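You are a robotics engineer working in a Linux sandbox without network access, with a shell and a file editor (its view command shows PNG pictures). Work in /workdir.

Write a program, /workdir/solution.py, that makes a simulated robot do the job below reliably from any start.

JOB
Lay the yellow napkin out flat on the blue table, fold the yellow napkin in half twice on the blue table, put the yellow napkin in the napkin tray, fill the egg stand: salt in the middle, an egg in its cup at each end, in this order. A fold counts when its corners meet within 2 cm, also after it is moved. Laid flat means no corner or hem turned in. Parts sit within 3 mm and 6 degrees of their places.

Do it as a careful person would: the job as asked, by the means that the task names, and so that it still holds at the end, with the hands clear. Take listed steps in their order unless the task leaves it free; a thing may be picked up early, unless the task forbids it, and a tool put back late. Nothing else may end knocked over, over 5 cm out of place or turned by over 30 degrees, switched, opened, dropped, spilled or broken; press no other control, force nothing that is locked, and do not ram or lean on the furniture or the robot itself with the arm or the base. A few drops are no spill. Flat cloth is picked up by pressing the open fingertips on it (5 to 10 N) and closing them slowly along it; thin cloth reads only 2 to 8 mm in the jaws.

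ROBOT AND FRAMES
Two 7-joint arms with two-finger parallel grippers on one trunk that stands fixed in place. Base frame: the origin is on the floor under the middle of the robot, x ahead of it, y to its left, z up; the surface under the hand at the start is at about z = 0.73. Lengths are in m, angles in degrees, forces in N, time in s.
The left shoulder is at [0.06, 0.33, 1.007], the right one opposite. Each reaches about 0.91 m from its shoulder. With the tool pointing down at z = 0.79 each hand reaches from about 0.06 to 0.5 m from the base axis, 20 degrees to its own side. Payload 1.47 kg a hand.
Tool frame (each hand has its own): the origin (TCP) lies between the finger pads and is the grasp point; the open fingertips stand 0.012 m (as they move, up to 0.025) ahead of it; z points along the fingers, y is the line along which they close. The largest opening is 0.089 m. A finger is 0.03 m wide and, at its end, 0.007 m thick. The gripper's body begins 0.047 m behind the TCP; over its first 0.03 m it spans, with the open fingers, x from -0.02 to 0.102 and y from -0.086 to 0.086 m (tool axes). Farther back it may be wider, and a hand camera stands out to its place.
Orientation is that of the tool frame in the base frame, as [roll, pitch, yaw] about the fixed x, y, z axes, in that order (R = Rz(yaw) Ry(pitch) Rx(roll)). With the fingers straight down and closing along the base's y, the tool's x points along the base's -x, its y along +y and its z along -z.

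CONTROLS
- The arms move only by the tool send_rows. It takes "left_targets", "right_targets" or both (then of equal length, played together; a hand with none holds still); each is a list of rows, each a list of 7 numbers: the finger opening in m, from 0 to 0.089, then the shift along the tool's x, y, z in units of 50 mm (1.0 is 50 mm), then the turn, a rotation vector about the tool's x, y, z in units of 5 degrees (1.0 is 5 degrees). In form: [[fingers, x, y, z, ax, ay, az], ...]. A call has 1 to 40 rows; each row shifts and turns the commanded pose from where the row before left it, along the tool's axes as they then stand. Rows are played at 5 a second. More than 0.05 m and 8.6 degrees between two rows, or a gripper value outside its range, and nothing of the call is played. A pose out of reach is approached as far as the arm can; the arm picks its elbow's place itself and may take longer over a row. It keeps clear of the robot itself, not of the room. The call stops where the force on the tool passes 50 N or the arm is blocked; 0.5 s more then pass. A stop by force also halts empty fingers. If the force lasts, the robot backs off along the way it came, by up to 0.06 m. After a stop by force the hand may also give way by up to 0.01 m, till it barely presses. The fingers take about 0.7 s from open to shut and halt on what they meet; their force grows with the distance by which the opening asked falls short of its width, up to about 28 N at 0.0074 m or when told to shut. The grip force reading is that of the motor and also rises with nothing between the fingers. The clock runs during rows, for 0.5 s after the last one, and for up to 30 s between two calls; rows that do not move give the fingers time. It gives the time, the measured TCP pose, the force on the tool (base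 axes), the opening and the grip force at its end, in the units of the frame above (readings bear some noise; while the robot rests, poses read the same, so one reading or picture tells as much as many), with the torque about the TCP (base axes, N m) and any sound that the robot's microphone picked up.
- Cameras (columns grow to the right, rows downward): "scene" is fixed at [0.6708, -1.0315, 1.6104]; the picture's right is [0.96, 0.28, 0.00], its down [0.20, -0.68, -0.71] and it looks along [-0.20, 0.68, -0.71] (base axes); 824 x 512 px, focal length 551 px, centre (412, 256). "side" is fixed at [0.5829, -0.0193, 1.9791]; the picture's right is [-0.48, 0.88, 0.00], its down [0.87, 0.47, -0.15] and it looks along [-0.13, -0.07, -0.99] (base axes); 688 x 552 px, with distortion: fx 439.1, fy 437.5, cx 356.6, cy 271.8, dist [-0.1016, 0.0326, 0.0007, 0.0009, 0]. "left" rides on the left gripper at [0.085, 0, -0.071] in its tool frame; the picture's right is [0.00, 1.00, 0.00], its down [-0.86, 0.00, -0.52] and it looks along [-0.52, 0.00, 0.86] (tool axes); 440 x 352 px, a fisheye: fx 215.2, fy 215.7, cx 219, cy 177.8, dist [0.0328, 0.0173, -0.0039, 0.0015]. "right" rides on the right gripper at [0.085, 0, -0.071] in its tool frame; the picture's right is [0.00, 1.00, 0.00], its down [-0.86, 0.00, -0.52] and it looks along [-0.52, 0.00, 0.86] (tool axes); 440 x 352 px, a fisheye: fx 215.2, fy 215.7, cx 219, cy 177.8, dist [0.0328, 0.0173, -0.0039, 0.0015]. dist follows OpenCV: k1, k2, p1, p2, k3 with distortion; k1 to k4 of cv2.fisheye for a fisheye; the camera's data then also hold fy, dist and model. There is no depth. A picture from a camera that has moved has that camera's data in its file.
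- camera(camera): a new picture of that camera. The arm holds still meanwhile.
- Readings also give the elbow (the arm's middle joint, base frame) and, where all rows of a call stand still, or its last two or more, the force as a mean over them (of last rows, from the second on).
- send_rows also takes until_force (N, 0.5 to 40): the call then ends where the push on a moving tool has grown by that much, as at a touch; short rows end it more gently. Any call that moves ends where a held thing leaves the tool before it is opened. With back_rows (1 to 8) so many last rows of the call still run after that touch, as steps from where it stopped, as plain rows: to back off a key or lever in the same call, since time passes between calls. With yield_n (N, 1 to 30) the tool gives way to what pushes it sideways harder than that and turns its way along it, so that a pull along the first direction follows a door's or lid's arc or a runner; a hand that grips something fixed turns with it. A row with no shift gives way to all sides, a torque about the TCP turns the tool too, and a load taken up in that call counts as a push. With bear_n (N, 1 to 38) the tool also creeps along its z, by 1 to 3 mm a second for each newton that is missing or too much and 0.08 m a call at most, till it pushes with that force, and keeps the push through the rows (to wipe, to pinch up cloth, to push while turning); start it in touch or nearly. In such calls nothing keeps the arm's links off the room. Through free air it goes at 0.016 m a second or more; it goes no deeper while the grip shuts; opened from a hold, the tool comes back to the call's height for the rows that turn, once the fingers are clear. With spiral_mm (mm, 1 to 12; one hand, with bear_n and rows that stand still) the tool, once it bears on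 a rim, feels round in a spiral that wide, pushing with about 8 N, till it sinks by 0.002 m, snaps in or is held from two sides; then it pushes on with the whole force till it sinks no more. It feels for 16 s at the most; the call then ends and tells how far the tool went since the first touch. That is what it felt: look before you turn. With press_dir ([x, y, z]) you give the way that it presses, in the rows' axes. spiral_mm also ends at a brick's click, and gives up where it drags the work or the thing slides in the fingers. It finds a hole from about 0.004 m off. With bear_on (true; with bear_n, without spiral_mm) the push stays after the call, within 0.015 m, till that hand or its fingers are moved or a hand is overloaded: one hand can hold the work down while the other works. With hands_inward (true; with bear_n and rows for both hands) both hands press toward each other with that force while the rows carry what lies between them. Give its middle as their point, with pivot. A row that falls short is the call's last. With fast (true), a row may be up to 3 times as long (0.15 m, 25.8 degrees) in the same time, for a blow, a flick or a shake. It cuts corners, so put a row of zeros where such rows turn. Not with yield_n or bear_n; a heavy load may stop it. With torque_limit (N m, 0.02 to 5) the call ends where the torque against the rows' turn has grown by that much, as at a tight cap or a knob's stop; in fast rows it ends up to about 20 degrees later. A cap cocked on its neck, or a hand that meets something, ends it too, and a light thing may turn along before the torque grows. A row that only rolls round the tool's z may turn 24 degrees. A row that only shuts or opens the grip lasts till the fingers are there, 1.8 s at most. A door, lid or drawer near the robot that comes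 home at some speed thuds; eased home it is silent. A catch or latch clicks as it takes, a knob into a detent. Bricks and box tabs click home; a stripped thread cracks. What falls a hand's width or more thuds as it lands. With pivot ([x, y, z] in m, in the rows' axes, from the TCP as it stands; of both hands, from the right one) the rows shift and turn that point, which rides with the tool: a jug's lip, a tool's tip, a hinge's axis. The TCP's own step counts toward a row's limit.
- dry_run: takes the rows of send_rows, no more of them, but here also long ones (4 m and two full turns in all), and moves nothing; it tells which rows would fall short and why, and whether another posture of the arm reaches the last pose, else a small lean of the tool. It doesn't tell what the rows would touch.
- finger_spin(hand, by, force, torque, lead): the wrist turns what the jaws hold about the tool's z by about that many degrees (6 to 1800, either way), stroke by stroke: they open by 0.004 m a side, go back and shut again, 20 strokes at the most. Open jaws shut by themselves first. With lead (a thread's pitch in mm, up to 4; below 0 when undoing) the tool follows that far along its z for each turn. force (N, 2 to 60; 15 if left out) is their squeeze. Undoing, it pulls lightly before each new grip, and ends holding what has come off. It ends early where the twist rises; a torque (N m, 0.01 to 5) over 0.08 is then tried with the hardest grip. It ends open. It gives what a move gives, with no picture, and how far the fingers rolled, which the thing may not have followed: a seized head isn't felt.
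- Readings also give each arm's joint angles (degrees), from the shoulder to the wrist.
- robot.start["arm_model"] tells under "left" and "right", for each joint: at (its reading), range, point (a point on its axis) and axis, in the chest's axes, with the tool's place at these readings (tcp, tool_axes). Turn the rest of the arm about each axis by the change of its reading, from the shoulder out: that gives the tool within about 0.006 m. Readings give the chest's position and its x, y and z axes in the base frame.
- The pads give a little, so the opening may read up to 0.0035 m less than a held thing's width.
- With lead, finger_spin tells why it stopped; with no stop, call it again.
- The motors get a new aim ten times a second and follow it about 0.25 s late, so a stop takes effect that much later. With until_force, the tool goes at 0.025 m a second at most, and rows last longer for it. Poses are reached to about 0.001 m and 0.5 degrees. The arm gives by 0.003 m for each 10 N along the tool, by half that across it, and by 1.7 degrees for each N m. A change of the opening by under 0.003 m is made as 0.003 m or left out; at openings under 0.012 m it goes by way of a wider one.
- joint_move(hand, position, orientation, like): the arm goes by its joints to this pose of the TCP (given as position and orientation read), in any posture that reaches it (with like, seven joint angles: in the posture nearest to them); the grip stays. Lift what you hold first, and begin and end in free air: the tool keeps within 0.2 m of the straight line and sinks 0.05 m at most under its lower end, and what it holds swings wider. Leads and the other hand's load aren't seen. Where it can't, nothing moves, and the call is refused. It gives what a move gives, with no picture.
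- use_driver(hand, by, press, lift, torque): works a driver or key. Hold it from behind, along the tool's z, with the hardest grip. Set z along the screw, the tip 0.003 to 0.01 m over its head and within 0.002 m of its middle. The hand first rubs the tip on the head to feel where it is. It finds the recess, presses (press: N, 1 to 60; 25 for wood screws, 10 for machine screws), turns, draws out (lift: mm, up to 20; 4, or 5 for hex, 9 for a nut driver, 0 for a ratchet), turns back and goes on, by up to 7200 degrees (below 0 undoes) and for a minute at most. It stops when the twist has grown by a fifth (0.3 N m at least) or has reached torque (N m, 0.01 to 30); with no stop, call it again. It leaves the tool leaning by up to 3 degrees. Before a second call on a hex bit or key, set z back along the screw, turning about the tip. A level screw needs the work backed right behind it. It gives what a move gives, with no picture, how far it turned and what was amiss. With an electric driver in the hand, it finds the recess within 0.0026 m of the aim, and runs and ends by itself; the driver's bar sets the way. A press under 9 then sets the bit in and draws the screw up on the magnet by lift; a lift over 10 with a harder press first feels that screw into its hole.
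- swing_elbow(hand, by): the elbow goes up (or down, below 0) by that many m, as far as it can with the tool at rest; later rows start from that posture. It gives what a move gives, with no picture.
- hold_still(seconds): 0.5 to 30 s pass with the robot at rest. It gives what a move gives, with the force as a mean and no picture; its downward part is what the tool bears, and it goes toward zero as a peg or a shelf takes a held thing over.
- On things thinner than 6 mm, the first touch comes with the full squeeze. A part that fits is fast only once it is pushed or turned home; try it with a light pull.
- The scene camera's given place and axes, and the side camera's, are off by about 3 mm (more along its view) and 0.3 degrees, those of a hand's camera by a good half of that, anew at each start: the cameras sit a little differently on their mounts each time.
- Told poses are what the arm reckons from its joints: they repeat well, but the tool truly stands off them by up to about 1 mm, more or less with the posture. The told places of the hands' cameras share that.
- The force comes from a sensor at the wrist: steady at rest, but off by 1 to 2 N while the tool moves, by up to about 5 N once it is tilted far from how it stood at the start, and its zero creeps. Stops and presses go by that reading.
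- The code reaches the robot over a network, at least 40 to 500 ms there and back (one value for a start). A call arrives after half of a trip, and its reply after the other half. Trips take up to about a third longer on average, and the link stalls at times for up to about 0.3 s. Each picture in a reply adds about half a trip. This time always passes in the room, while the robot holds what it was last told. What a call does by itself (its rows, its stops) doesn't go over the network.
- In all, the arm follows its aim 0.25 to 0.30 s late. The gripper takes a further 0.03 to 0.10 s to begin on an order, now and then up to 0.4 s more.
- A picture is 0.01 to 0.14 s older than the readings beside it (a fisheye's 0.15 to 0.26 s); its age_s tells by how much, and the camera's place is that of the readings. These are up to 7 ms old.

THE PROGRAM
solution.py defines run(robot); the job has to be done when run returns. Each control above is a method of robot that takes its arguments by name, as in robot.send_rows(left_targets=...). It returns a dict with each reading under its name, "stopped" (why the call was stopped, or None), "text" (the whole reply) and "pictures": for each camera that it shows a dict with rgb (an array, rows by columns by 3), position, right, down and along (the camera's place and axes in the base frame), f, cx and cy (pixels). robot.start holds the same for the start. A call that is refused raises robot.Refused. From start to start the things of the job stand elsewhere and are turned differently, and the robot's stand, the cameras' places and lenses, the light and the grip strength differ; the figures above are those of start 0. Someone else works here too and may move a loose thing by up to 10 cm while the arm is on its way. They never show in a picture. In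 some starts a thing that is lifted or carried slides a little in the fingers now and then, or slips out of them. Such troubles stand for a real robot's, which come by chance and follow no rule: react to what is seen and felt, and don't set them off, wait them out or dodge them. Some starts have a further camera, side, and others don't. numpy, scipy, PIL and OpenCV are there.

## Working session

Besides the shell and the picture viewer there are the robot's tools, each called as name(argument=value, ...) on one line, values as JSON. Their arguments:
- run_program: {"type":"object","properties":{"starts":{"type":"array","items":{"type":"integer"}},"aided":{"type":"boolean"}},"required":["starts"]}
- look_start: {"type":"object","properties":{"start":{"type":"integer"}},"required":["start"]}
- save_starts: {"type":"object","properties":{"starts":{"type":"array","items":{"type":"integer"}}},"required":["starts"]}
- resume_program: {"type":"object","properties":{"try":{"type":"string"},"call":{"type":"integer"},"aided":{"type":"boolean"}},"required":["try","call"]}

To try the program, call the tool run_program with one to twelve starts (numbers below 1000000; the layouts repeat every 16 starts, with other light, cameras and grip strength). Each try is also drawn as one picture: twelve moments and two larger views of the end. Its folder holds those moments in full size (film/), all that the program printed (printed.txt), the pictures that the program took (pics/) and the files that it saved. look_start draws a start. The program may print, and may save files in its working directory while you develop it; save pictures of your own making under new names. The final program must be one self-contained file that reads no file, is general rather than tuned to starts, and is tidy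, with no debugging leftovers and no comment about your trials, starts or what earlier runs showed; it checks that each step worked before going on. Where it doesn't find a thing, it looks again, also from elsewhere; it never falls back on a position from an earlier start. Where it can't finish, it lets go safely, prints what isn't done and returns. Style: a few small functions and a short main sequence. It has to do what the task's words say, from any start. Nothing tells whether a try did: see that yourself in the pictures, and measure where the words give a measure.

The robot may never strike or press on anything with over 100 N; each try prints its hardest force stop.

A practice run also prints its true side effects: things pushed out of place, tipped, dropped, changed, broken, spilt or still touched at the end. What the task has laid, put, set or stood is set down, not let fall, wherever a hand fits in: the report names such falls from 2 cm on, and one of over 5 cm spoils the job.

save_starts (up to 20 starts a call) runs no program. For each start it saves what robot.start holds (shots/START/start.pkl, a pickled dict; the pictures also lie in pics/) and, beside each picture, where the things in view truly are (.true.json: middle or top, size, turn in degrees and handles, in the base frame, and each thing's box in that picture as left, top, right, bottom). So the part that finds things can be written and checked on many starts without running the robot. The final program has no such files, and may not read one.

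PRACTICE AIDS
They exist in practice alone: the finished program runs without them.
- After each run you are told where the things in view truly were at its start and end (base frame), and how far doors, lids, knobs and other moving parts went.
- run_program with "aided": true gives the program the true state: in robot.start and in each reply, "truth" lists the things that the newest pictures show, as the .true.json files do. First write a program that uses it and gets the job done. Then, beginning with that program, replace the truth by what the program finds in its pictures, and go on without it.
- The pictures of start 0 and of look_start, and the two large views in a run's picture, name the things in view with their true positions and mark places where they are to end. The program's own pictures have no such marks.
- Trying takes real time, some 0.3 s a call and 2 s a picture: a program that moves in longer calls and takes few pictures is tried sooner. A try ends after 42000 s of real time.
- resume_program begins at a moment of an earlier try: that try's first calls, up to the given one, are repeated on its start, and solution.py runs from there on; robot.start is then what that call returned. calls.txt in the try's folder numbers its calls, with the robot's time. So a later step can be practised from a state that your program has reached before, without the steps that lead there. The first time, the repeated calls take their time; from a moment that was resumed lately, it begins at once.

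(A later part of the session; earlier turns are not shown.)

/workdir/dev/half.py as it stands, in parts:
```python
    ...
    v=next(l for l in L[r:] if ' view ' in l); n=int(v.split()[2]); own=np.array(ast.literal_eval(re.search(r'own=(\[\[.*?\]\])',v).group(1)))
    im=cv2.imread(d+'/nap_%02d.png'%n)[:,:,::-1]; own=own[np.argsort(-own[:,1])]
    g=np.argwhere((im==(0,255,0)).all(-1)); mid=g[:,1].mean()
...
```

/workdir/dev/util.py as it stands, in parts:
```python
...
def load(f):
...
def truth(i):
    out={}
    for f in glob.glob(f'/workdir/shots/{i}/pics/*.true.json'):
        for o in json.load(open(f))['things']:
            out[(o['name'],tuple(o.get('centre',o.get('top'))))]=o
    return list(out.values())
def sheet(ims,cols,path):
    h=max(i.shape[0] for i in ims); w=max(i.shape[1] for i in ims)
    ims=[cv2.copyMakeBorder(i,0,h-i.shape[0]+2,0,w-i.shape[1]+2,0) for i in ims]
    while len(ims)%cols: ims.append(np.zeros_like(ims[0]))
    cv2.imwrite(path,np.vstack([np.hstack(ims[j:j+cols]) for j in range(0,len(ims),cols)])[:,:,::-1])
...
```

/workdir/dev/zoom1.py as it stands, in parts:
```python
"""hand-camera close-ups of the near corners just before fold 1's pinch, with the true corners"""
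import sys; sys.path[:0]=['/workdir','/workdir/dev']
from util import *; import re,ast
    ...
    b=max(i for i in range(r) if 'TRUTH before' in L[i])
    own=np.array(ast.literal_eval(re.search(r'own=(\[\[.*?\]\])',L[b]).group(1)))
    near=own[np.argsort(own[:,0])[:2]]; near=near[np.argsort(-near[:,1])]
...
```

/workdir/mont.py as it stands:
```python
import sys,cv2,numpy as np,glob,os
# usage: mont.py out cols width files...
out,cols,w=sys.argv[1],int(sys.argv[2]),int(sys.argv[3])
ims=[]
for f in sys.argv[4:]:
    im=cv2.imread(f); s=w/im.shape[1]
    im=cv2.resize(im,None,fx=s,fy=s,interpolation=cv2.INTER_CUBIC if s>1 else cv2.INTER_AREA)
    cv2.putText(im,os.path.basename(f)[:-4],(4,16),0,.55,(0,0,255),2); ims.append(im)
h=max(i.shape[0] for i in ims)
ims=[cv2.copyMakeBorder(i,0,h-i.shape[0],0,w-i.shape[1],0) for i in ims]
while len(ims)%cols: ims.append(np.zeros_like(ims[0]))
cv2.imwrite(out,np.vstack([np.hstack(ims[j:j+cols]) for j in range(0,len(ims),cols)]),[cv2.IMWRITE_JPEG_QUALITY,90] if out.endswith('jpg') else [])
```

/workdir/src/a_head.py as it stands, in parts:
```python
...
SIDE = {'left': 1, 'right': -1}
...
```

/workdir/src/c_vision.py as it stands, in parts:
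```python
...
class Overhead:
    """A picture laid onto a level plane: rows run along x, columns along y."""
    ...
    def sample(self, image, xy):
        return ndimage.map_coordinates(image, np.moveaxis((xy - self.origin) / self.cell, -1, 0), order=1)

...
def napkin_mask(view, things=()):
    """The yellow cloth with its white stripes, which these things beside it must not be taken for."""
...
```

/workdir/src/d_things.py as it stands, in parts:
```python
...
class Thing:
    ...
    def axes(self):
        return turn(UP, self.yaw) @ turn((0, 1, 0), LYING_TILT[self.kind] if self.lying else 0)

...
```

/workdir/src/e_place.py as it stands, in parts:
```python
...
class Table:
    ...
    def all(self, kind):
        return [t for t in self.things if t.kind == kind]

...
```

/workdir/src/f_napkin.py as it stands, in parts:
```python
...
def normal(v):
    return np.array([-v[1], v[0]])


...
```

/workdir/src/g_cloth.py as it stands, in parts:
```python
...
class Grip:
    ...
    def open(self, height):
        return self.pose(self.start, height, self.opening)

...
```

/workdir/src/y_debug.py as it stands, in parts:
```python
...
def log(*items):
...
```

View /workdir/v/m.png

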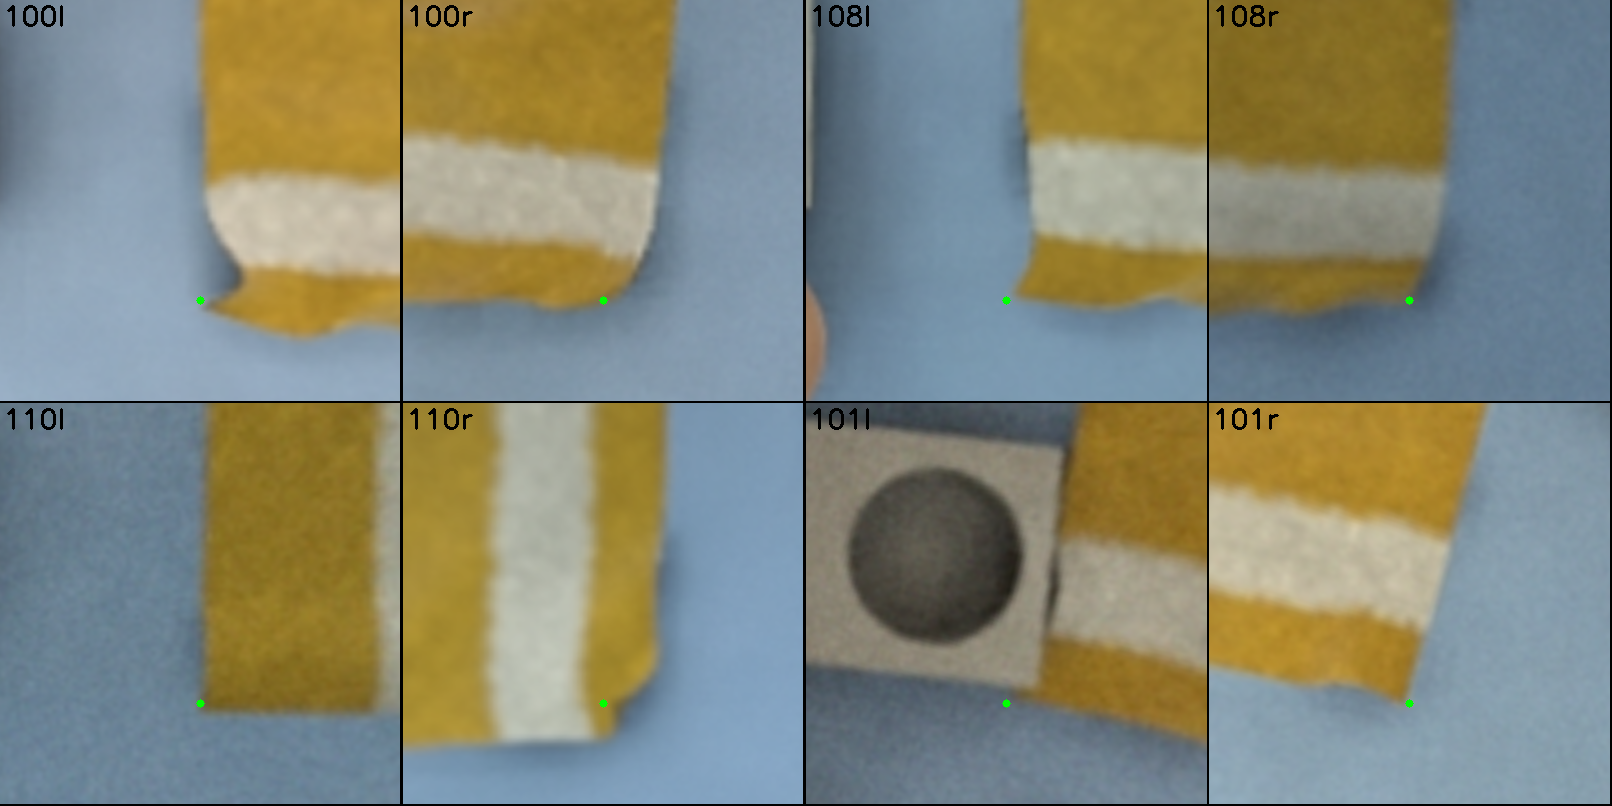

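```bash
cd /workdir && grep -v 'changed by as much' runs/052_start96/log.txt | grep -v -E ' (quad|joints|forces|opened|tips) ' | cut -c1-170 | head -48; echo; grep -E ' (view|BAR|LOST|BLOCKED|STOP) ' runs/052_start106/log.txt | cut -c1-110 | head -24; for d in runs/052_*; do echo $d $(grep -c ' BAR ' $d/log.txt) $(grep -B3 FLAT $d/log.txt | grep view | cut -d' ' -f5-13); done
```

```text
   3.9 PATCH [0.457, -0.187] 0 front 0.272 tray [0.4299, -0.5358] 6.172
   8.7 rim salt 0 0.902 [-0.3853, 0.573]
  12.7 rim salt 0 0.892 [0.6314, 1.5193]
  12.7 lens [-0.7597, -0.3157, 0.0]
  16.0 seen 1 cup [0.4429, -0.0529] 0.730  0 0.850 err [0.9, 0.1]
  19.7 still 0.747 [-0.5462, 0.6321]
  24.4 picked cup 0.051 20.100 [0.0, -0.0003, 0.0005]
  32.6 lower cup [0.0, 0.0, 0.0] [0.0276, -0.2276, -0.2] 0.051
  43.6 seen 2 salt [0.3613, -0.0588] 0.730  0 0.776 err [0.3, -0.8]
  47.0 still 0.616 [0.5132, -0.009]
  51.8 picked salt 0.030 19.700 [-0.0002, -0.0001, 0.0002]
  60.2 lower salt [0.0, 0.0, 0.0] [-0.0099, 0.0236, 17.3996] 0.027
  71.2 view 3 0.190 [0.145, 0.116, 0.21, 0.124] [16.0, 8.0, 25.0, 6.0] own=[[0.557, -0.243, 0.731], [0.5, -0.328, 0.733], [0.451, -0.306, 0.731], [0.51, -0.154, 0.731]] t
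  78.1 lens right [-2.0, 0.625, 0.0] 0.999
  86.3 view 4 0.190 [0.137, 0.125, 0.222, 0.125] [17.0, 2.0, 34.0, 5.0] own=[[0.557, -0.243, 0.731], [0.5, -0.328, 0.733], [0.451, -0.306, 0.731], [0.51, -0.154, 0.731]] 
  86.3 BAR 1.128   -7 0.126 [0.0, 0.0] facing -0.521 {1: 8, 2: 23}
 100.8 pinch [('l', [0.47, -0.138], 271, [0.0, 0.0]), ('r', [0.455, -0.263], -4, [0.0, 0.0])] [0.0032, 0.004] [0.0029, 0.0032]
 107.0 stretched 0.181 [0.0029, 0.0032]
 119.3 WOUND right [122.0, 30.0, -123.0, 111.0, 25.0, 86.0, 84.0] [16.0, 0.0, 0.0, 110.0, 0.0, 70.0, 106.0] [-0.0006, 0.0001, 0.0007]
 123.0 UNWOUND right [16.0, -13.0, 0.0, 112.0, 0.0, 81.0, 106.0]
 123.0 view 5 0.472 [0.261, 0.193, 0.28, 0.302] [65.0, 0.0, 66.0, 17.0] own=[[0.402, -0.124, 0.735], [0.592, -0.373, 0.731], [0.628, -0.273, 0.737], [0.637, -0.118, 0.736
 123.0 BAR 3.817   39 0.268 [0.04, 1.0] facing 0.958 {1: 8, 2: 23}
 136.2 pinch [('l', [0.436, -0.129], 107, [0.0, 0.0]), ('r', [0.603, -0.338], -43, [0.0, 0.0])] [0.0016, 0.0043] [0.0016, 0.0023]
 142.5 stretched 0.306 [0.0016, 0.0023]
 154.2 view 6 1.000 [0.333, 0.33, 0.328, 0.331] [16.0, 6.0, 5.0, 5.0] own=[[0.61, -0.021, 0.731], [0.62, -0.35, 0.742], [0.295, -0.368, 0.731], [0.288, -0.047, 0.731]] to
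 154.2 BAR 6.051 whole  3 0.301 [0.81, 1.0] facing -0.999 {1: 8, 2: 23}
 168.4 pinch [('l', [0.584, -0.036], 90, [0.0, 0.0]), ('r', [0.599, -0.336], -85, [0.0, 0.0])] [0.0023, 0.002] [0.0023, 0.002]
 172.8 stretched 0.301 [0.0023, 0.002]
 184.3 view 7 1.005 [0.334, 0.328, 0.331, 0.333] [7.0, 2.0, 5.0, 15.0] own=[[0.618, -0.021, 0.731], [0.613, -0.352, 0.741], [0.286, -0.343, 0.731], [0.304, -0.02, 0.731]]
 184.3 BAR 5.831 whole  0 0.302 [0.76, 1.0] facing -0.999 {1: 8, 2: 23}
 198.7 pinch [('l', [0.592, -0.033], 93, [0.0, 0.0]), ('r', [0.592, -0.335], -92, [0.0, 0.0])] [0.002, 0.0016] [0.002, 0.0016]
 202.4 stretched 0.302 [0.002, 0.0016]
 213.2 view 8 1.010 [0.336, 0.328, 0.333, 0.333] [6.0, 2.0, 6.0, 14.0] own=[[0.621, -0.024, 0.731], [0.613, -0.355, 0.741], [0.285, -0.341, 0.731], [0.308, -0.018, 0.731]
 213.2 BAR 5.992 whole  -1 0.303 [0.81, 1.0] facing -0.998 {1: 8, 2: 23}
 227.2 pinch [('l', [0.596, -0.034], 93, [0.0, 0.0]), ('r', [0.593, -0.337], -94, [0.0, 0.0])] [0.0023, 0.0059] [0.0023, 0.0016]
 231.5 stretched 0.303 [0.0023, 0.0016]
 243.9 view 9 1.015 [0.337, 0.331, 0.333, 0.333] [6.0, 2.0, 7.0, 13.0] own=[[0.621, -0.024, 0.731], [0.614, -0.357, 0.741], [0.286, -0.342, 0.731], [0.308, -0.018, 0.731]
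 243.9 BAR 5.982 whole  0 0.304 [0.71, 1.0] facing -0.997 {1: 8, 2: 23}
 257.8 pinch [('l', [0.595, -0.035], 95, [0.0, 0.0]), ('r', [0.594, -0.34], -93, [0.0, 0.0])] [0.0059, 0.0016] [0.002, 0.0016]
 262.2 stretched 0.304 [0.002, 0.0016]
 274.6 view 10 1.011 [0.337, 0.328, 0.332, 0.334] [6.0, 2.0, 7.0, 14.0] own=[[0.62, -0.023, 0.731], [0.611, -0.354, 0.742], [0.284, -0.34, 0.731], [0.308, -0.015, 0.731]]
 274.6 FLAT
 274.6 SLIDE 2.029 [0.0111, -0.0052]
 287.3 TRUTH slid apart 462 own=[[0.624, -0.022, 0.731], [0.624, -0.356, 0.742], [0.3, -0.351, 0.731], [0.312, -0.025, 0.731]] top=0.743 open=0.98
 289.7 view 11 1.007 [0.332, 0.33, 0.332, 0.335] [7.0, 1.0, 8.0, 14.0] own=[[0.624, -0.022, 0.731], [0.624, -0.356, 0.742], [0.3, -0.351, 0.731], [0.312, -0.025, 0.731]] 
 292.6 corners [0.3066, -0.0244] [0.2997, -0.3514] expected [[0.3006, -0.0178], [0.2972, -0.3524]]
 292.6 FOLD out 0.040 lane [0.2705, -0.187] 0 span 0.291
 292.6 TRUTH before apart 462 own=[[0.624, -0.022, 0.731], [0.624, -0.356, 0.742], [0.3, -0.351, 0.731], [0.312, -0.025, 0.731]] top=0.743 open=0.98

  24.8 view 1 0.190 [0.115, 0.135, 0.156, 0.283] [10.0, 26.0, 5.0, 50.0] own=[[0.644, -0.15, 0.731], [0.582, -
  40.4 view 2 0.189 [0.114, 0.136, 0.151, 0.277] [9.0, 25.0, 4.0, 45.0] own=[[0.644, -0.15, 0.731], [0.582, -0
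  40.4 BAR 1.058   -22 0.161 [0.0, 0.0] facing 0.087 {1: 8, 2: 23}
  60.6 STOP stopped in row 10 (left hand): the force on the tool changed by as much as was asked
  72.2 view 3 0.470 [0.312, 0.115, 0.23, 0.348] [36.0, 11.0, 5.0, 24.0] own=[[0.5, -0.21, 0.731], [0.746, -0.3
  72.2 BAR 2.642   -44 0.178 [0.0, 1.0] facing 0.967 {1: 8, 2: 22}
  92.3 STOP stopped in row 4 (left hand): the force on the tool changed by as much as was asked
 104.5 view 4 0.955 [0.346, 0.321, 0.307, 0.332] [5.0, 11.0, 50.0, 4.0] own=[[0.747, -0.318, 0.731], [0.416, -
 104.5 BAR 4.650 whole toward 89 0.304 [1.0, 0.78] facing 1.000 {1: 8, 2: 23}
 134.0 view 5 0.971 [0.331, 0.327, 0.333, 0.318] [1.0, 5.0, 22.0, 5.0] own=[[0.397, -0.33, 0.731], [0.38, -0.0
 134.0 BAR 4.883 whole  3 0.305 [0.0, 1.0] facing 0.987 {1: 8, 2: 23}
 165.3 view 6 1.009 [0.33, 0.337, 0.325, 0.334] [22.0, 1.0, 2.0, 1.0] own=[[0.731, -0.339, 0.743], [0.737, -0.
 165.3 BAR 4.150 whole  -1 0.310 [0.06, 0.93] facing -0.998 {1: 8, 2: 23}
 185.4 view 7 0.990 [0.329, 0.337, 0.315, 0.337] [24.0, 4.0, 1.0, 0.0] own=[[0.728, -0.334, 0.742], [0.731, -0
 185.4 BAR 3.052   -2 0.299 [0.0, 0.68] facing -0.814 {1: 8, 2: 23}
 203.9 STOP stopped in row 2 (right hand): the force on the tool changed by as much as was asked
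 214.8 view 8 1.023 [0.337, 0.336, 0.327, 0.337] [22.0, 1.0, 2.0, 2.0] own=[[0.708, -0.35, 0.741], [0.716, -0.
 214.8 BAR 4.513 whole  -1 0.311 [0.11, 0.92] facing -0.996 {1: 8, 2: 23}
 235.5 view 9 1.007 [0.331, 0.336, 0.324, 0.338] [22.0, 6.0, 1.0, 2.0] own=[[0.7, -0.35, 0.744], [0.708, -0.02
 235.5 BAR 2.695 whole  -1 0.304 [0.0, 0.51] facing -0.992 {1: 8, 2: 23}
 264.1 view 10 1.022 [0.335, 0.337, 0.328, 0.339] [22.0, 1.0, 7.0, 3.0] own=[[0.706, -0.346, 0.742], [0.725, -
 264.1 BAR 4.731 whole  -3 0.299 [0.05, 0.89] facing -0.934 {1: 8, 2: 23}
 291.8 view 11 1.030 [0.334, 0.336, 0.334, 0.337] [21.0, 2.0, 3.0, 4.0] own=[[0.708, -0.344, 0.742], [0.705, -
 306.2 view 12 1.026 [0.333, 0.338, 0.333, 0.335] [22.0, 0.0, 6.0, 3.0] own=[[0.724, -0.349, 0.742], [0.719, -
runs/052_start100 3 0.996 [0.316, 0.336, 0.33, 0.335] [5.0, 1.0, 5.0, 8.0]
runs/052_start101 4 1.014 [0.336, 0.331, 0.33, 0.332] [5.0, 2.0, 5.0, 5.0]
runs/052_start103 5 1.024 [0.331, 0.339, 0.336, 0.336] [11.0, 3.0, 12.0, 1.0]
runs/052_start104 0
runs/052_start106 9 1.030 [0.334, 0.336, 0.334, 0.337] [21.0, 2.0, 3.0, 4.0]
runs/052_start108 3 1.004 [0.33, 0.34, 0.333, 0.324] [6.0, 2.0, 3.0, 5.0]
runs/052_start109 4 1.030 [0.333, 0.332, 0.336, 0.341] [7.0, 3.0, 2.0, 5.0]
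runs/052_start110 5 1.034 [0.336, 0.332, 0.339, 0.338] [12.0, 1.0, 6.0, 3.0]
runs/052_start111 3 1.002 [0.334, 0.328, 0.327, 0.335] [3.0, 6.0, 4.0, 8.0]
runs/052_start96 6 1.011 [0.337, 0.328, 0.332, 0.334] [6.0, 2.0, 7.0, 14.0]
runs/052_start98 2 0.996 [0.321, 0.328, 0.343, 0.328] [5.0, 6.0, 5.0, 6.0]
runs/052_start99 5 1.018 [0.33, 0.334, 0.334, 0.334] [1.0, 2.0, 6.0, 3.0]
```

```bash
cd /workdir && python3 mont.py v/m.jpg 6 320 runs/052_start106/nap_0*.png runs/052_start106/nap_1[0-2].png
```

```text
(no output)
```

View /workdir/v/m.jpg

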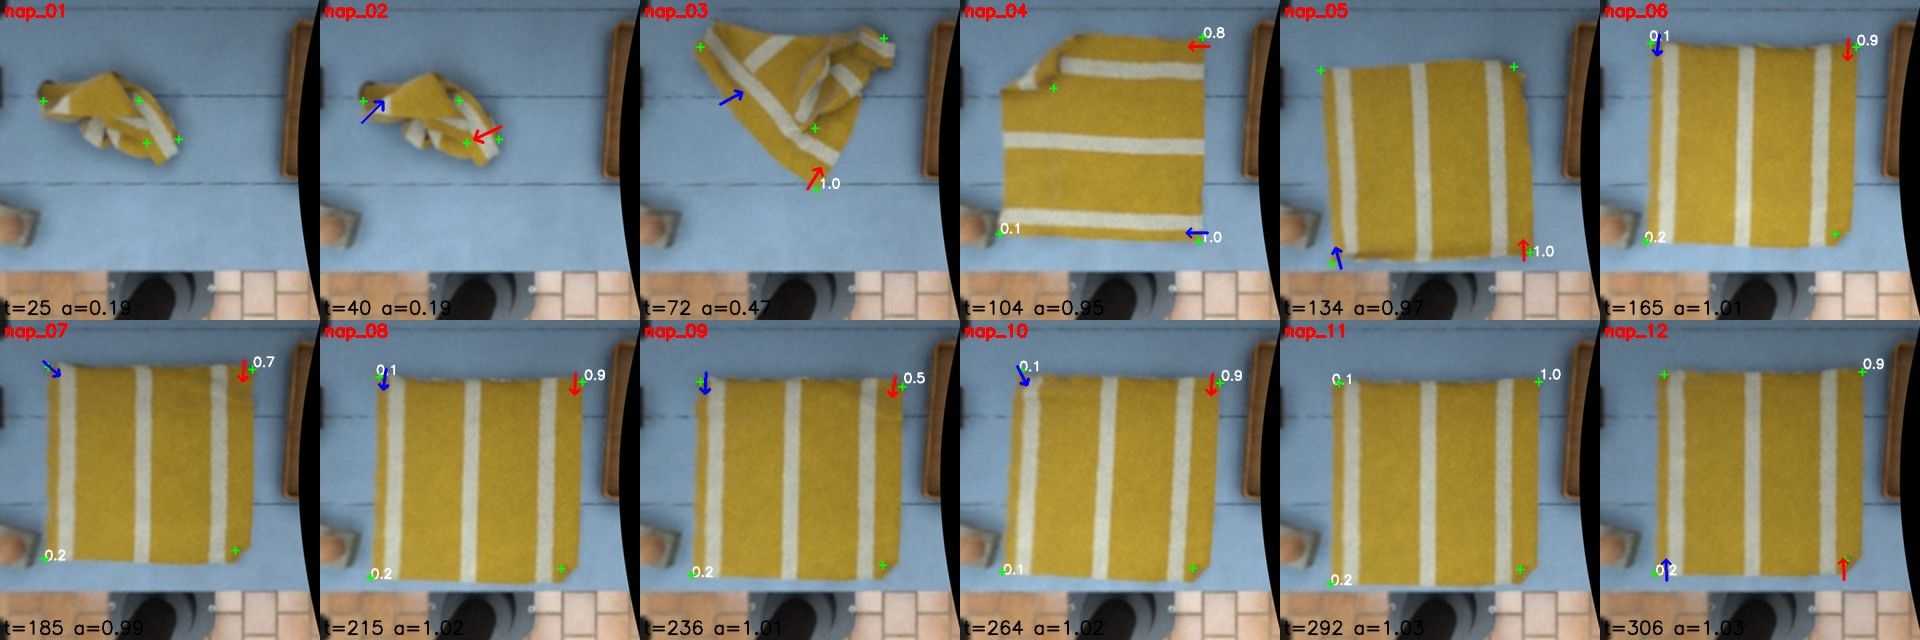

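```bash
cd /workdir && cat > dev/ears.py <<'E'
"""corners of the napkin when it was accepted as flat: true corner against the fitted square"""
import sys; sys.path[:0]=['/workdir','/workdir/dev']
from util import *; import re,ast
ims=[];tot=0
for d in sys.argv[1:]:
    L=open(d+'/log.txt').read().split('\n')
    r=next((i for i,l in enumerate(L) if l.endswith('FLAT')),None)
    if r is None: continue
    v=max(i for i in range(r) if ' view ' in L[i]); n=int(L[v].split()[2])
    m=re.search(r'own=(\[\[.*?\]\])',L[v])
    if not m: continue
    own=np.array(ast.literal_eval(m.group(1))); blunt=ast.literal_eval(re.findall(r'\[[^\[\]]*\]',L[v])[1])
    im=cv2.imread(d+'/nap_%02d.png'%n)[:,:,::-1]
    g=cv2.connectedComponentsWithStats((im==(0,255,0)).all(-1).astype(np.uint8))[3][1:]
    if ' quad ' not in L[v+1]: continue
    quad=np.array(ast.literal_eval(L[v+1].split('quad ')[1]))
    row=[]
    for q,b in zip(quad,blunt):
        c=own[np.linalg.norm(own[:,:2]-q,axis=1).argmin()]; off=1000*np.linalg.norm(c[:2]-q); tot+=1
        row.append('%s%s %2d/%2d z%2d'%('FN'[int(q[0]<quad[:,0].mean())],'RL'[int(q[1]>quad[:,1].mean())],off,b,1000*(c[2]-.73)))
        if off>12.5:
            want=g.mean(0)-1000*(c[1::-1]-own[:,1::-1].mean(0)); k=g[np.linalg.norm(g-want,axis=1).argmin()].astype(int)+60
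            p=cv2.copyMakeBorder(im,60,60,60,60,0); crop=cv2.resize(p[k[1]-45:k[1]+45,k[0]-45:k[0]+45],None,fx=2.4,fy=2.4,interpolation=cv2.INTER_CUBIC)
            cv2.putText(crop,d[-2:]+' '+row[-1],(3,15),0,.55,(0,0,0),2); ims.append(crop)
    print(d[5:],sum(' BAR ' in l for l in L[:r]),' | '.join(sorted(row)))
sheet(ims,8,'v/m.png'); print(len(ims),tot)
E
python3 dev/ears.py runs/048_* runs/052_*
```

```text
048_start80 6 FL  4/ 1 z13 | FR  3/ 3 z 1 | NL  6/ 2 z 6 | NR 21/15 z17
048_start81 5 FL  1/ 1 z10 | FR  9/ 7 z14 | NL 10/ 7 z 8 | NR  3/ 5 z 1
048_start82 5 FL  9/ 6 z 2 | FR 10/ 6 z16 | NL  9/10 z 1 | NR  3/ 6 z 1
048_start83 5 FL  8/ 0 z13 | FR  9/ 1 z 6 | NL  7/ 5 z 1 | NR  8/12 z 1
048_start85 4 FL  8/10 z 1 | FR 10/10 z 1 | NL 10/ 5 z16 | NR  4/ 5 z 8
048_start86 4 FL  3/ 5 z 1 | FR  8/ 8 z 2 | NL  1/ 1 z 0 | NR  4/ 5 z16
048_start89 3 FL 11/ 6 z 1 | FR  6/ 7 z 1 | NL  5/ 5 z 4 | NR  5/ 7 z 1
048_start90 5 FL  2/ 5 z12 | FR  0/ 1 z 1 | NL 17/ 9 z14 | NR  2/ 4 z 4
048_start91 4 FL 11/ 8 z 1 | FR 10/ 5 z21 | NL  3/ 1 z 2 | NR  8/ 9 z 1
048_start94 5 FL 13/ 4 z 6 | FR  9/ 7 z12 | NL 24/13 z 7 | NR  6/ 6 z 1
048_start95 6 FL  7/ 2 z 7 | FR  4/ 1 z 1 | NL  5/ 4 z 2 | NR 10/ 7 z11
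052_start100 3 FL  8/ 5 z 6 | FR 11/ 1 z 6 | NL  7/ 8 z 1 | NR 13/ 5 z 1
052_start101 4 FL 11/ 5 z 1 | FR  1/ 2 z 9 | NL  2/ 5 z 1 | NR  4/ 5 z 2
052_start103 5 FL 14/12 z 3 | FR  3/ 3 z 3 | NL  3/ 1 z 7 | NR 11/11 z 2
052_start106 9 FL 11/ 3 z 6 | FR  0/ 2 z12 | NL  5/ 4 z 5 | NR 38/21 z13
052_start108 3 FL 17/ 3 z20 | FR  7/ 2 z11 | NL  1/ 5 z 1 | NR  7/ 6 z 1
052_start109 4 FL 12/ 2 z10 | FR  4/ 3 z13 | NL  5/ 5 z 1 | NR  5/ 7 z 1
052_start110 5 FL 11/ 6 z10 | FR  4/ 1 z 6 | NL  2/ 3 z 1 | NR 19/12 z10
052_start111 3 FL 14/ 8 z13 | FR  3/ 4 z 1 | NL  1/ 3 z 3 | NR  5/ 6 z 1
052_start96 6 FL  7/ 7 z 1 | FR  7/ 2 z12 | NL 14/14 z 1 | NR  2/ 6 z 1
052_start98 2 FL  6/ 5 z 1 | FR 17/ 6 z 1 | NL  7/ 6 z 1 | NR  8/ 5 z 1
052_start99 5 FL 19/ 6 z18 | FR  2/ 2 z 9 | NL  0/ 3 z 2 | NR  2/ 1 z 1
14 88
```

View /workdir/v/m.png

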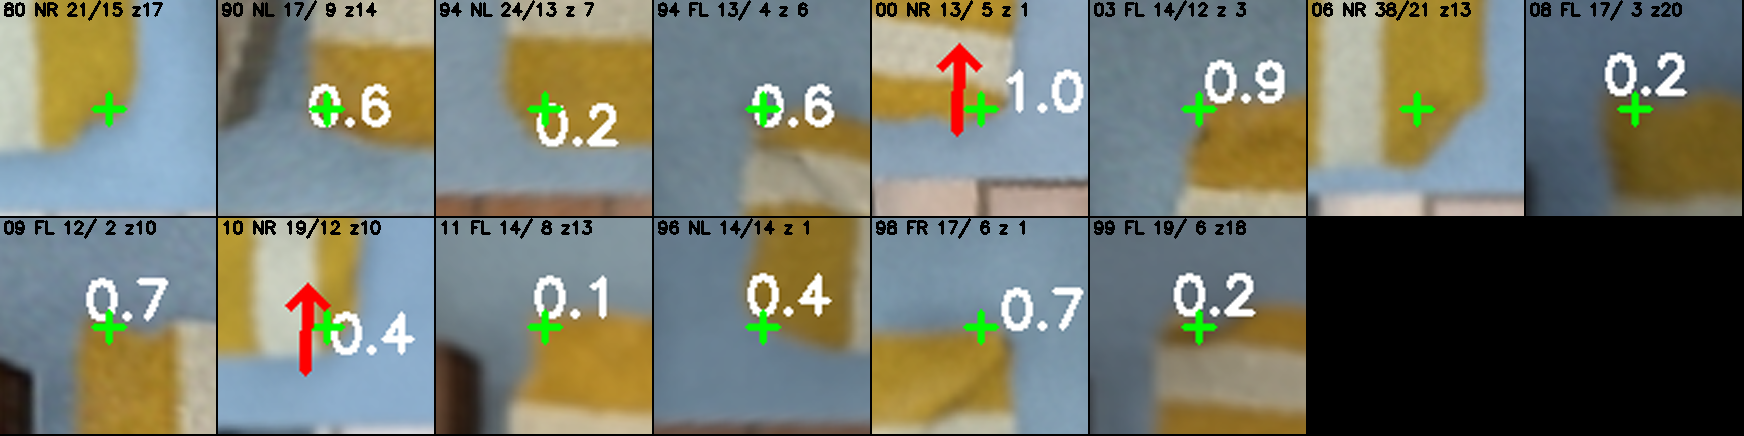

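```bash
cd /workdir && cat > dev/pairs.py <<'E'
"""gaps (held minus lower corner of fold 1; u toward crease 1, v inward along the hem, z) through the later steps"""
import sys,re,ast,numpy as np
def own(l): return np.array(ast.literal_eval(re.search(r'own=(\[\[.*?\]\])',l).group(1)))*1000
def unit(v): return v/np.linalg.norm(v)
T=[]
for d in sys.argv[1:]:
    L=[l for l in open(d+'/log.txt').read().split('\n')]
    rel=[i for i,l in enumerate(L) if 'TRUTH released' in l]
    if len(rel)<2: continue
    get=lambda key,a,b: own(L[max(i for i in range(a,b) if 'TRUTH '+key in L[i])])
    H=get('hung',0,rel[0]); R1=own(L[rel[0]])
    held=np.argsort(-H[:,2])[:2]; low=np.argsort(-H[:,2])[2:]
    B,C=sorted(held,key=lambda k:-R1[k,1]); A,D=sorted(low,key=lambda k:-R1[k,1])
    def gaps(P,u,vl,vr): 
        f=lambda g,v:[g[:2]@u,g[:2]@v,g[2]]
        return f(P[B]-P[A],vl)+f(P[C]-P[D],vr)
    v=unit((R1[C]+R1[D]-R1[A]-R1[B])[:2]); row=gaps(R1,np.array([-v[1],v[0]]),v,-v)
    P=get('before',rel[0],rel[1]); row+=gaps(P,np.array([0,-1.]),np.array([-1.,0]),np.array([1.,0]))
    P=get('look',rel[0],rel[1]); row+=gaps(P,np.array([0,-1.]),np.array([1.,0]),np.array([1.,0]))
    P=own(L[rel[1]]); row+=gaps(P,np.array([0,-1.]),np.array([1.,0]),np.array([1.,0]))
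    f=(P[C]+P[D]-P[A]-P[B])/2; row+=[-f[1],f[0],f[2]]
    import scipy.spatial as sp
    row+=[sp.distance.pdist(P).max()]
    T.append(row); name=d[5:8]+'_'+d.split('start')[1].rjust(3)
    show=lambda r:' '.join(('|| ' if k%6==0 else '| ')+'%3.0f %3.0f %3.0f'%tuple(r[k:k+3]) for k in range(0,27,3))+' = %2.0f'%r[27]
    print(name,show(row))
print('mean   ',show(np.mean(T,0))); print('sd     ',show(np.std(T,0)))
print('        || fold 1: L | R            || at the edge: L | R       || look 2: L | R            || fold 2: L | R            || top-low')
E
python3 dev/pairs.py runs/048_*; python3 dev/pairs.py runs/052_*
```

```text
048_ 80 ||   4   1  14 |   3   9  11 ||   4   0  13 |   4   6  15 ||  -9   3 -14 |   2   9  -1 ||  -7   4 -11 |   2   4   3 ||   8   7   6 = 19
048_ 81 ||   4  12  13 |   2  -6   8 ||   4  13  14 |   3  -7   1 ||  -6  14 -10 |  -2  -3   3 ||  -6  11  -7 |  -1   1   3 || -16  19  -1 = 32
048_ 82 ||   2  -0   1 |  -2   9   6 ||   1  -1   1 |  -3   7  16 ||   2  -3  -1 |  -6  11   6 ||   2  -2   0 |  -8   5   9 ||  14   4   4 = 19
048_ 83 ||   1  -3   1 |   9  17  -3 ||   2  -2   1 |   9  17  -1 ||  -8  14  -8 |  11  12 -10 ||  -5  15  -4 |   9  16   2 ||  17   6   0 = 28
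048_ 86 ||   1   7   1 |   1  -8   4 ||   1   6   1 |   5 -10  13 ||  -2  26   4 |   5  11  -5 ||  -1  24   0 |   3   8  11 || -11   9  10 = 31
048_ 89 ||  -3  -3   6 |   5  15  -4 ||  -2  -3   4 |   7  15   9 ||  -6  -1  -3 |   2  13  -7 ||  -5  -1  -1 |   3  11   1 ||  -9   7   8 = 18
048_ 91 || -10  -3   4 |   5  -1  10 ||  -9  -4   5 |  -1  -9  16 || -11  -4  -1 | -10  10  -1 ||  -9  -3  -1 |  -6   2   8 ||  -2   4   8 = 15
048_ 95 || -13  18   8 |   2   1  10 || -12  18   9 |   2  -1  15 || -16   7  -5 |   1  -2  -1 || -15   8  -5 |   1   1   6 || -15   8   6 = 26
mean    ||  -2   4   6 |   3   4   5 ||  -1   3   6 |   3   2  10 ||  -7   7  -5 |   0   8  -2 ||  -6   7  -4 |   0   6   5 ||  -2   8   5 = 24
sd      ||   6   8   5 |   3   9   5 ||   6   8   5 |   4  10   6 ||   5  10   5 |   6   6   5 ||   5   9   4 |   5   5   3 ||  12   5   4 =  6
        || fold 1: L | R            || at the edge: L | R       || look 2: L | R            || fold 2: L | R            || top-low
052_100 ||   4  -6   0 |   1  15   1 ||   4  -7   0 |   3  13  13 ||  -1  -1   0 |   1  18 -17 ||  -3   0   0 |   8  23   1 ||  -6   6   0 = 24
052_101 ||  -2 -11   0 |  -1   9   3 ||  -3 -10  -2 |  -1  -1  11 ||  -6   3   6 |  -8   7   7 ||  -6   3   5 |  -8   7   8 || -14  -5   6 = 24
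052_103 ||  -5   3   9 |   8   2   1 ||  -4   3   8 |   8  -4  11 || -12   6  -1 |  -3   3   3 ||  -9   7   0 |   2   2   1 || -20  -2   0 = 25
052_108 ||   3  -4   4 |   3  10   1 ||   2  -2   5 |   5   3  13 ||  -6   0 -10 |  -1  13   2 ||  -5   3   2 |   0  11   2 || -18   1  -2 = 22
052_109 ||  12  -7   6 |   9   8   6 ||  12  -6   5 |   8   0  13 ||  -3  -4 -10 |   0   7   0 ||  -1  -2  -2 |   5   7   6 || -10   0   1 = 14
052_110 ||   5  -7   3 |   6  12  14 ||   6  -6   2 |   7  -5  22 ||  -9   0  -4 |  11  15  -7 ||  -8   1  -2 |   8  15  13 || -11   6   6 = 21
052_111 ||  10  -3   0 |  12   3  -5 ||   9  -4   1 |  16  -2  11 ||  -5  -2  -8 |  12  -3  -8 ||  -4   0   0 |  10   1   1 || -10  -0   6 = 18
052_ 96 ||   5  13  -5 |  22   6   2 ||   6  13  -4 |  22   5   6 ||  12   4   7 |  16   2 -12 ||  13   3   1 |  22   5   5 || -12   6   2 = 29
052_ 98 ||   6   2   1 |  11   3  -5 ||   6   2   1 |  11   7   6 ||  -5   7   1 |  16   1 -12 ||  -5   7   0 |  23   3  -2 ||  -8   5   5 = 24
052_ 99 ||   4  -6   3 |  12   1   1 ||   5  -6   1 |   5   1   3 ||  -4  -4  -2 |   1   2   0 ||  -5  -2   0 |   4   1   2 ||  -8  -8   3 = 17
mean    ||   4  -3   2 |   8   7   2 ||   4  -2   2 |   8   2  11 ||  -4   1  -2 |   4   6  -4 ||  -3   2   0 |   7   8   4 || -12   1   3 = 22
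sd      ||   5   7   4 |   6   4   5 ||   5   6   3 |   6   5   5 ||   6   4   6 |   8   6   7 ||   6   3   2 |   9   7   4 ||   4   5   3 =  4
        || fold 1: L | R            || at the edge: L | R       || look 2: L | R            || fold 2: L | R            || top-low
```

```bash
cd /workdir && cat > dev/corner_data.py <<'E'
"""collects the hand-camera views of near corners (before fold 1, look 1, look 2) with the true corners"""
import sys; sys.path[:0]=['/workdir','/workdir/dev']
from util import *; import re,ast,solution as S
def own(l): return np.array(ast.literal_eval(re.search(r'own=(\[\[.*?\]\])',l).group(1)))
data=[]
for d in sys.argv[1:]:
    try: L=open(d+'/log.txt').read().split('\n')
    except FileNotFoundError: continue
    rel=[i for i,l in enumerate(L) if 'TRUTH released' in l]
    if not rel: continue
    vec=lambda key:np.array(ast.literal_eval(re.search(r'\[.*?\]',next(l for l in L if key in l)).group(0)))/1000
    lens={'left':vec(' lens ['),'right':vec('lens right')}
    last=lambda key,end: max(i for i in range(end) if key in L[i])
    calls=[l.split() for l in open(d+'/calls.txt')]
    files=sorted(f for f in glob.glob(d+'/pics/*.json') if 'true' not in f)
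    cams={h:[(f,json.load(open(f))) for f in files if f.endswith(h+'.json')] for h in S.HANDS}
    def grab(tag,line,truth,after,z):
        m=re.search(r'corners (\[.*?\]|None) (\[.*?\]|None) expected (\[\[.*\]\])',line)
        exp=np.array(ast.literal_eval(m.group(3))); way=S.normal(S.unit(exp[1]-exp[0]))
        for k,h in enumerate(S.HANDS):
            if tag=='look2' and k: continue
            want=exp[k]+z[1]*way+z[2]*S.SIDE[h]*S.normal(way)
            e,f=min((np.linalg.norm(np.array(p['position'])-np.r_[want,z[0]]),f) for f,p in cams[h])
            if e>0.045: print('no pic',d,tag,h,round(e,3)); continue
            pic=load(f[:-4]+'png'); axes=np.c_[-(0.86*pic['down']+0.52*pic['along']),pic['right'],0.86*pic['along']-0.52*pic['down']]
            pic['position']=pic['position']+axes@lens[h]
            order=np.argsort(np.linalg.norm(truth[:,:2]-exp[k],axis=1)+5*np.maximum(0,truth[:,2]-0.765))[:1+(tag=='look2')]
            data.append(dict(run=d,tag=tag,hand=h,pic=pic,exp=exp[k],way=way,true=truth[order],after=after[order],old=ast.literal_eval(m.group(1+k))))
    b=last('TRUTH before',rel[0]); k=last('TRUTH look',rel[0])
    if re.search(r'corners .* expected \[\[',L[last(' corners ',b)]): grab('before',L[last(' corners ',b)],own(L[b]),own(L[rel[0]]),(0.947,0.009,0.067))
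    if re.search(r'corners .* expected \[\[',L[last(' corners ',k)]): grab('look1',L[last(' corners ',k)],own(L[k]),own(L[rel[0]]),(0.895,0.08,0.067))
    if len(rel)>1 and d[5:8]>='046':
        k=last('TRUTH look',rel[1]); grab('look2',L[last(' corners ',k)],own(L[k]),own(L[rel[1]]),(0.89,0.165,0.02))
pickle.dump(data,open('v/corners.pkl','wb')); print(len(data),{t:sum(s['tag']==t for s in data) for t in ('before','look1','look2')})
E
python3 dev/corner_data.py runs/040_* runs/048_* runs/052_* 2>&1 | tail -20
```

```text
154 {'before': 68, 'look1': 68, 'look2': 18}
```

```bash
cd /workdir && cat > dev/corner_fit.py <<'E'
import sys; sys.path[:0]=['/workdir','/workdir/dev']
from util import *; import solution as S
data=pickle.load(open('v/corners.pkl','rb'))
steps=np.arange(-0.05,0.08,0.001); out=[]
for s in data:
    view=S.Overhead(s['pic'],s['exp'],0.11); way=s['way']; inward=-S.SIDE[s['hand']]*S.normal(way)
    cloth=view.sample(S.napkin_mask(view).astype(np.float32),s['exp']+steps[:,None,None]*way+steps[:,None]*inward)>0.5
    fr=lambda P:np.c_[(P[:,:2]-s['exp'])@way,(P[:,:2]-s['exp'])@inward,P[:,2]-0.73].mean(0)*1000
    out.append(dict(run=s['run'],tag=s['tag'],hand=s['hand'],cloth=cloth,true=fr(s['true']),after=fr(s['after'])))
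pickle.dump(out,open('v/cloth.pkl','wb'))
E
python3 dev/corner_fit.py; cat > dev/corner_est.py <<'E'
import pickle,numpy as np
D=pickle.load(open('v/cloth.pkl','rb')); st=np.arange(-50,80.)
def est(c):
    i,j=np.unravel_index(np.where(c,np.add.outer(st,st),999).argmin(),c.shape)
    if min(i,j)<10 or max(i,j)>90: return None
    e={'old':(np.median(st[c[:,j+8:j+36].argmax(0)]),np.median(st[c[i+8:i+32].argmax(1)])),'tip':(st[i],st[j])}
    for a in (0.5,1,2):
        for t in (1.5,3):
            w=np.exp(-(np.add.outer(st*a,st)/np.hypot(1,a))/t)*c; w/=w.sum()
            e[f'soft{a}_{t}']=((w.sum(1)*st).sum(),(w.sum(0)*st).sum())
    for lo,hi in ((0,8),(2,12),(4,16)):
        e[f'edge{lo}_{hi}']=(np.median(st[c[:,j+lo:j+hi].argmax(0)]),np.median(st[c[i+lo:i+hi].argmax(1)]))
    return e
for tag,key in (('before','true'),('look1','true'),('look1','after'),('look2','after')):
    R=[(s,est(s['cloth'])) for s in D if s['tag']==tag]; R=[(s,e) for s,e in R if e]
    print(tag,key,len(R))
    for name in R[0][1]:
        E=np.array([s[key][:2]-e[name] for s,e in R]); h=np.array([s['hand']=='left' for s,e in R])
        mad=np.abs(E-np.median(E,0)).mean(0)*1.25
        print('  %-12s mean %5.1f %5.1f  sd %4.1f %4.1f  robust %4.1f %4.1f  L-R %s'%(name,*E.mean(0),*E.std(0),*mad,np.round(E[h].mean(0)-E[~h].mean(0),1) if (~h).any() else ''))
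E
python3 dev/corner_est.py
```

```text
before true 68
  old          mean   1.8   1.5  sd  4.0  4.7  robust  3.1  4.3  L-R [-0.4 -2.4]
  tip          mean   0.0  -2.0  sd  3.6  3.6  robust  2.1  2.7  L-R [0.1 0.3]
  soft0.5_1.5  mean  -5.4  -0.6  sd  2.9  5.1  robust  2.8  3.8  L-R [ 2. -1.]
  soft0.5_3    mean  -8.5  -2.2  sd  3.0  4.9  robust  2.8  3.8  L-R [ 2.3 -1.3]
  soft1_1.5    mean  -2.3  -2.5  sd  2.4  3.8  robust  1.8  3.0  L-R [ 0.8 -0.3]
  soft1_3      mean  -4.3  -4.4  sd  2.6  3.8  robust  2.0  3.1  L-R [ 1.1 -0.6]
  soft2_1.5    mean  -0.6  -5.4  sd  3.9  3.3  robust  2.6  2.6  L-R [0.1 0.3]
  soft2_3      mean  -2.1  -8.5  sd  3.6  3.5  robust  2.6  2.9  L-R [0.3 0.2]
  edge0_8      mean   0.4  -0.4  sd  3.6  3.9  robust  2.2  3.0  L-R [0.1 0.1]
  edge2_12     mean   0.7  -0.0  sd  3.7  4.2  robust  2.4  3.5  L-R [ 0.1 -0.5]
  edge4_16     mean   1.0   0.3  sd  3.8  4.5  robust  2.7  4.0  L-R [ 0.3 -0.9]
look1 true 68
  old          mean   1.1   0.4  sd  3.0  3.6  robust  3.0  3.4  L-R [0.  0.3]
  tip          mean   0.6  -2.7  sd  2.1  2.9  robust  2.0  2.6  L-R [-0.4  0.9]
  soft0.5_1.5  mean  -4.2  -1.8  sd  2.7  3.0  robust  2.3  2.7  L-R [0.3 0.3]
  soft0.5_3    mean  -7.7  -3.2  sd  2.5  2.9  robust  2.2  2.7  L-R [0.1 0.4]
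  soft1_1.5    mean  -1.7  -3.1  sd  1.9  2.7  robust  1.9  2.5  L-R [-0.1  0.6]
  soft1_3      mean  -3.8  -4.9  sd  2.0  2.6  robust  2.0  2.5  L-R [0.  0.5]
  soft2_1.5    mean  -0.5  -5.1  sd  2.3  2.5  robust  2.3  2.3  L-R [-0.   0.5]
  soft2_3      mean  -2.2  -8.1  sd  2.3  2.5  robust  2.3  2.4  L-R [-0.   0.4]
  edge0_8      mean   0.7  -1.1  sd  2.2  3.1  robust  2.2  2.8  L-R [-0.2  0.8]
  edge2_12     mean   0.7  -0.8  sd  2.4  3.4  robust  2.4  3.1  L-R [-0.2  0.5]
  edge4_16     mean   0.8  -0.5  sd  2.8  3.6  robust  2.8  3.3  L-R [-0.2  0.4]
look1 after 68
  old          mean  -2.2  -0.3  sd  3.7  3.8  robust  3.8  3.6  L-R [1.  0.8]
  tip          mean  -2.7  -3.5  sd  3.1  3.3  robust  3.3  3.0  L-R [0.5 1.5]
  soft0.5_1.5  mean  -7.5  -2.6  sd  4.0  3.2  robust  3.8  2.9  L-R [1.3 0.9]
  soft0.5_3    mean -10.9  -4.0  sd  3.7  3.1  robust  3.6  2.9  L-R [1. 1.]
  soft1_1.5    mean  -5.0  -3.9  sd  3.2  3.0  robust  3.5  2.9  L-R [0.9 1.1]
  soft1_3      mean  -7.1  -5.7  sd  3.3  2.9  robust  3.5  2.8  L-R [1. 1.]
  soft2_1.5    mean  -3.8  -5.9  sd  3.3  2.9  robust  3.4  2.7  L-R [0.9 1. ]
  soft2_3      mean  -5.5  -8.8  sd  3.3  2.9  robust  3.4  2.8  L-R [0.9 0.9]
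  edge0_8      mean  -2.6  -1.9  sd  3.2  3.4  robust  3.3  3.1  L-R [0.7 1.4]
  edge2_12     mean  -2.5  -1.6  sd  3.4  3.7  robust  3.5  3.4  L-R [0.7 1.1]
  edge4_16     mean  -2.4  -1.3  sd  3.7  3.8  robust  3.8  3.6  L-R [0.8 0.9]
look2 after 15
  old          mean   6.9  -0.6  sd  3.8  3.8  robust  3.7  3.9  L-R 
  tip          mean   6.7  -5.1  sd  6.5  5.3  robust  6.9  5.6  L-R 
  soft0.5_1.5  mean  -0.3  -2.7  sd  4.2  3.9  robust  4.5  3.9  L-R 
  soft0.5_3    mean  -3.0  -4.5  sd  4.0  3.6  robust  4.2  3.6  L-R 
  soft1_1.5    mean   4.6  -6.0  sd  5.5  3.9  robust  5.7  4.2  L-R 
  soft1_3      mean   3.6  -9.1  sd  4.9  3.7  robust  5.2  3.8  L-R 
  soft2_1.5    mean  23.5 -28.3  sd 26.4 29.2  robust 22.8 24.7  L-R 
  soft2_3      mean  21.1 -29.8  sd 25.5 27.2  robust 22.0 23.8  L-R 
  edge0_8      mean   5.8  -3.7  sd  5.4  5.4  robust  5.5  5.7  L-R 
  edge2_12     mean   5.6  -3.2  sd  5.1  5.7  robust  4.9  6.4  L-R 
  edge4_16     mean   6.1  -2.6  sd  4.6  5.6  robust  4.4  6.0  L-R 
```

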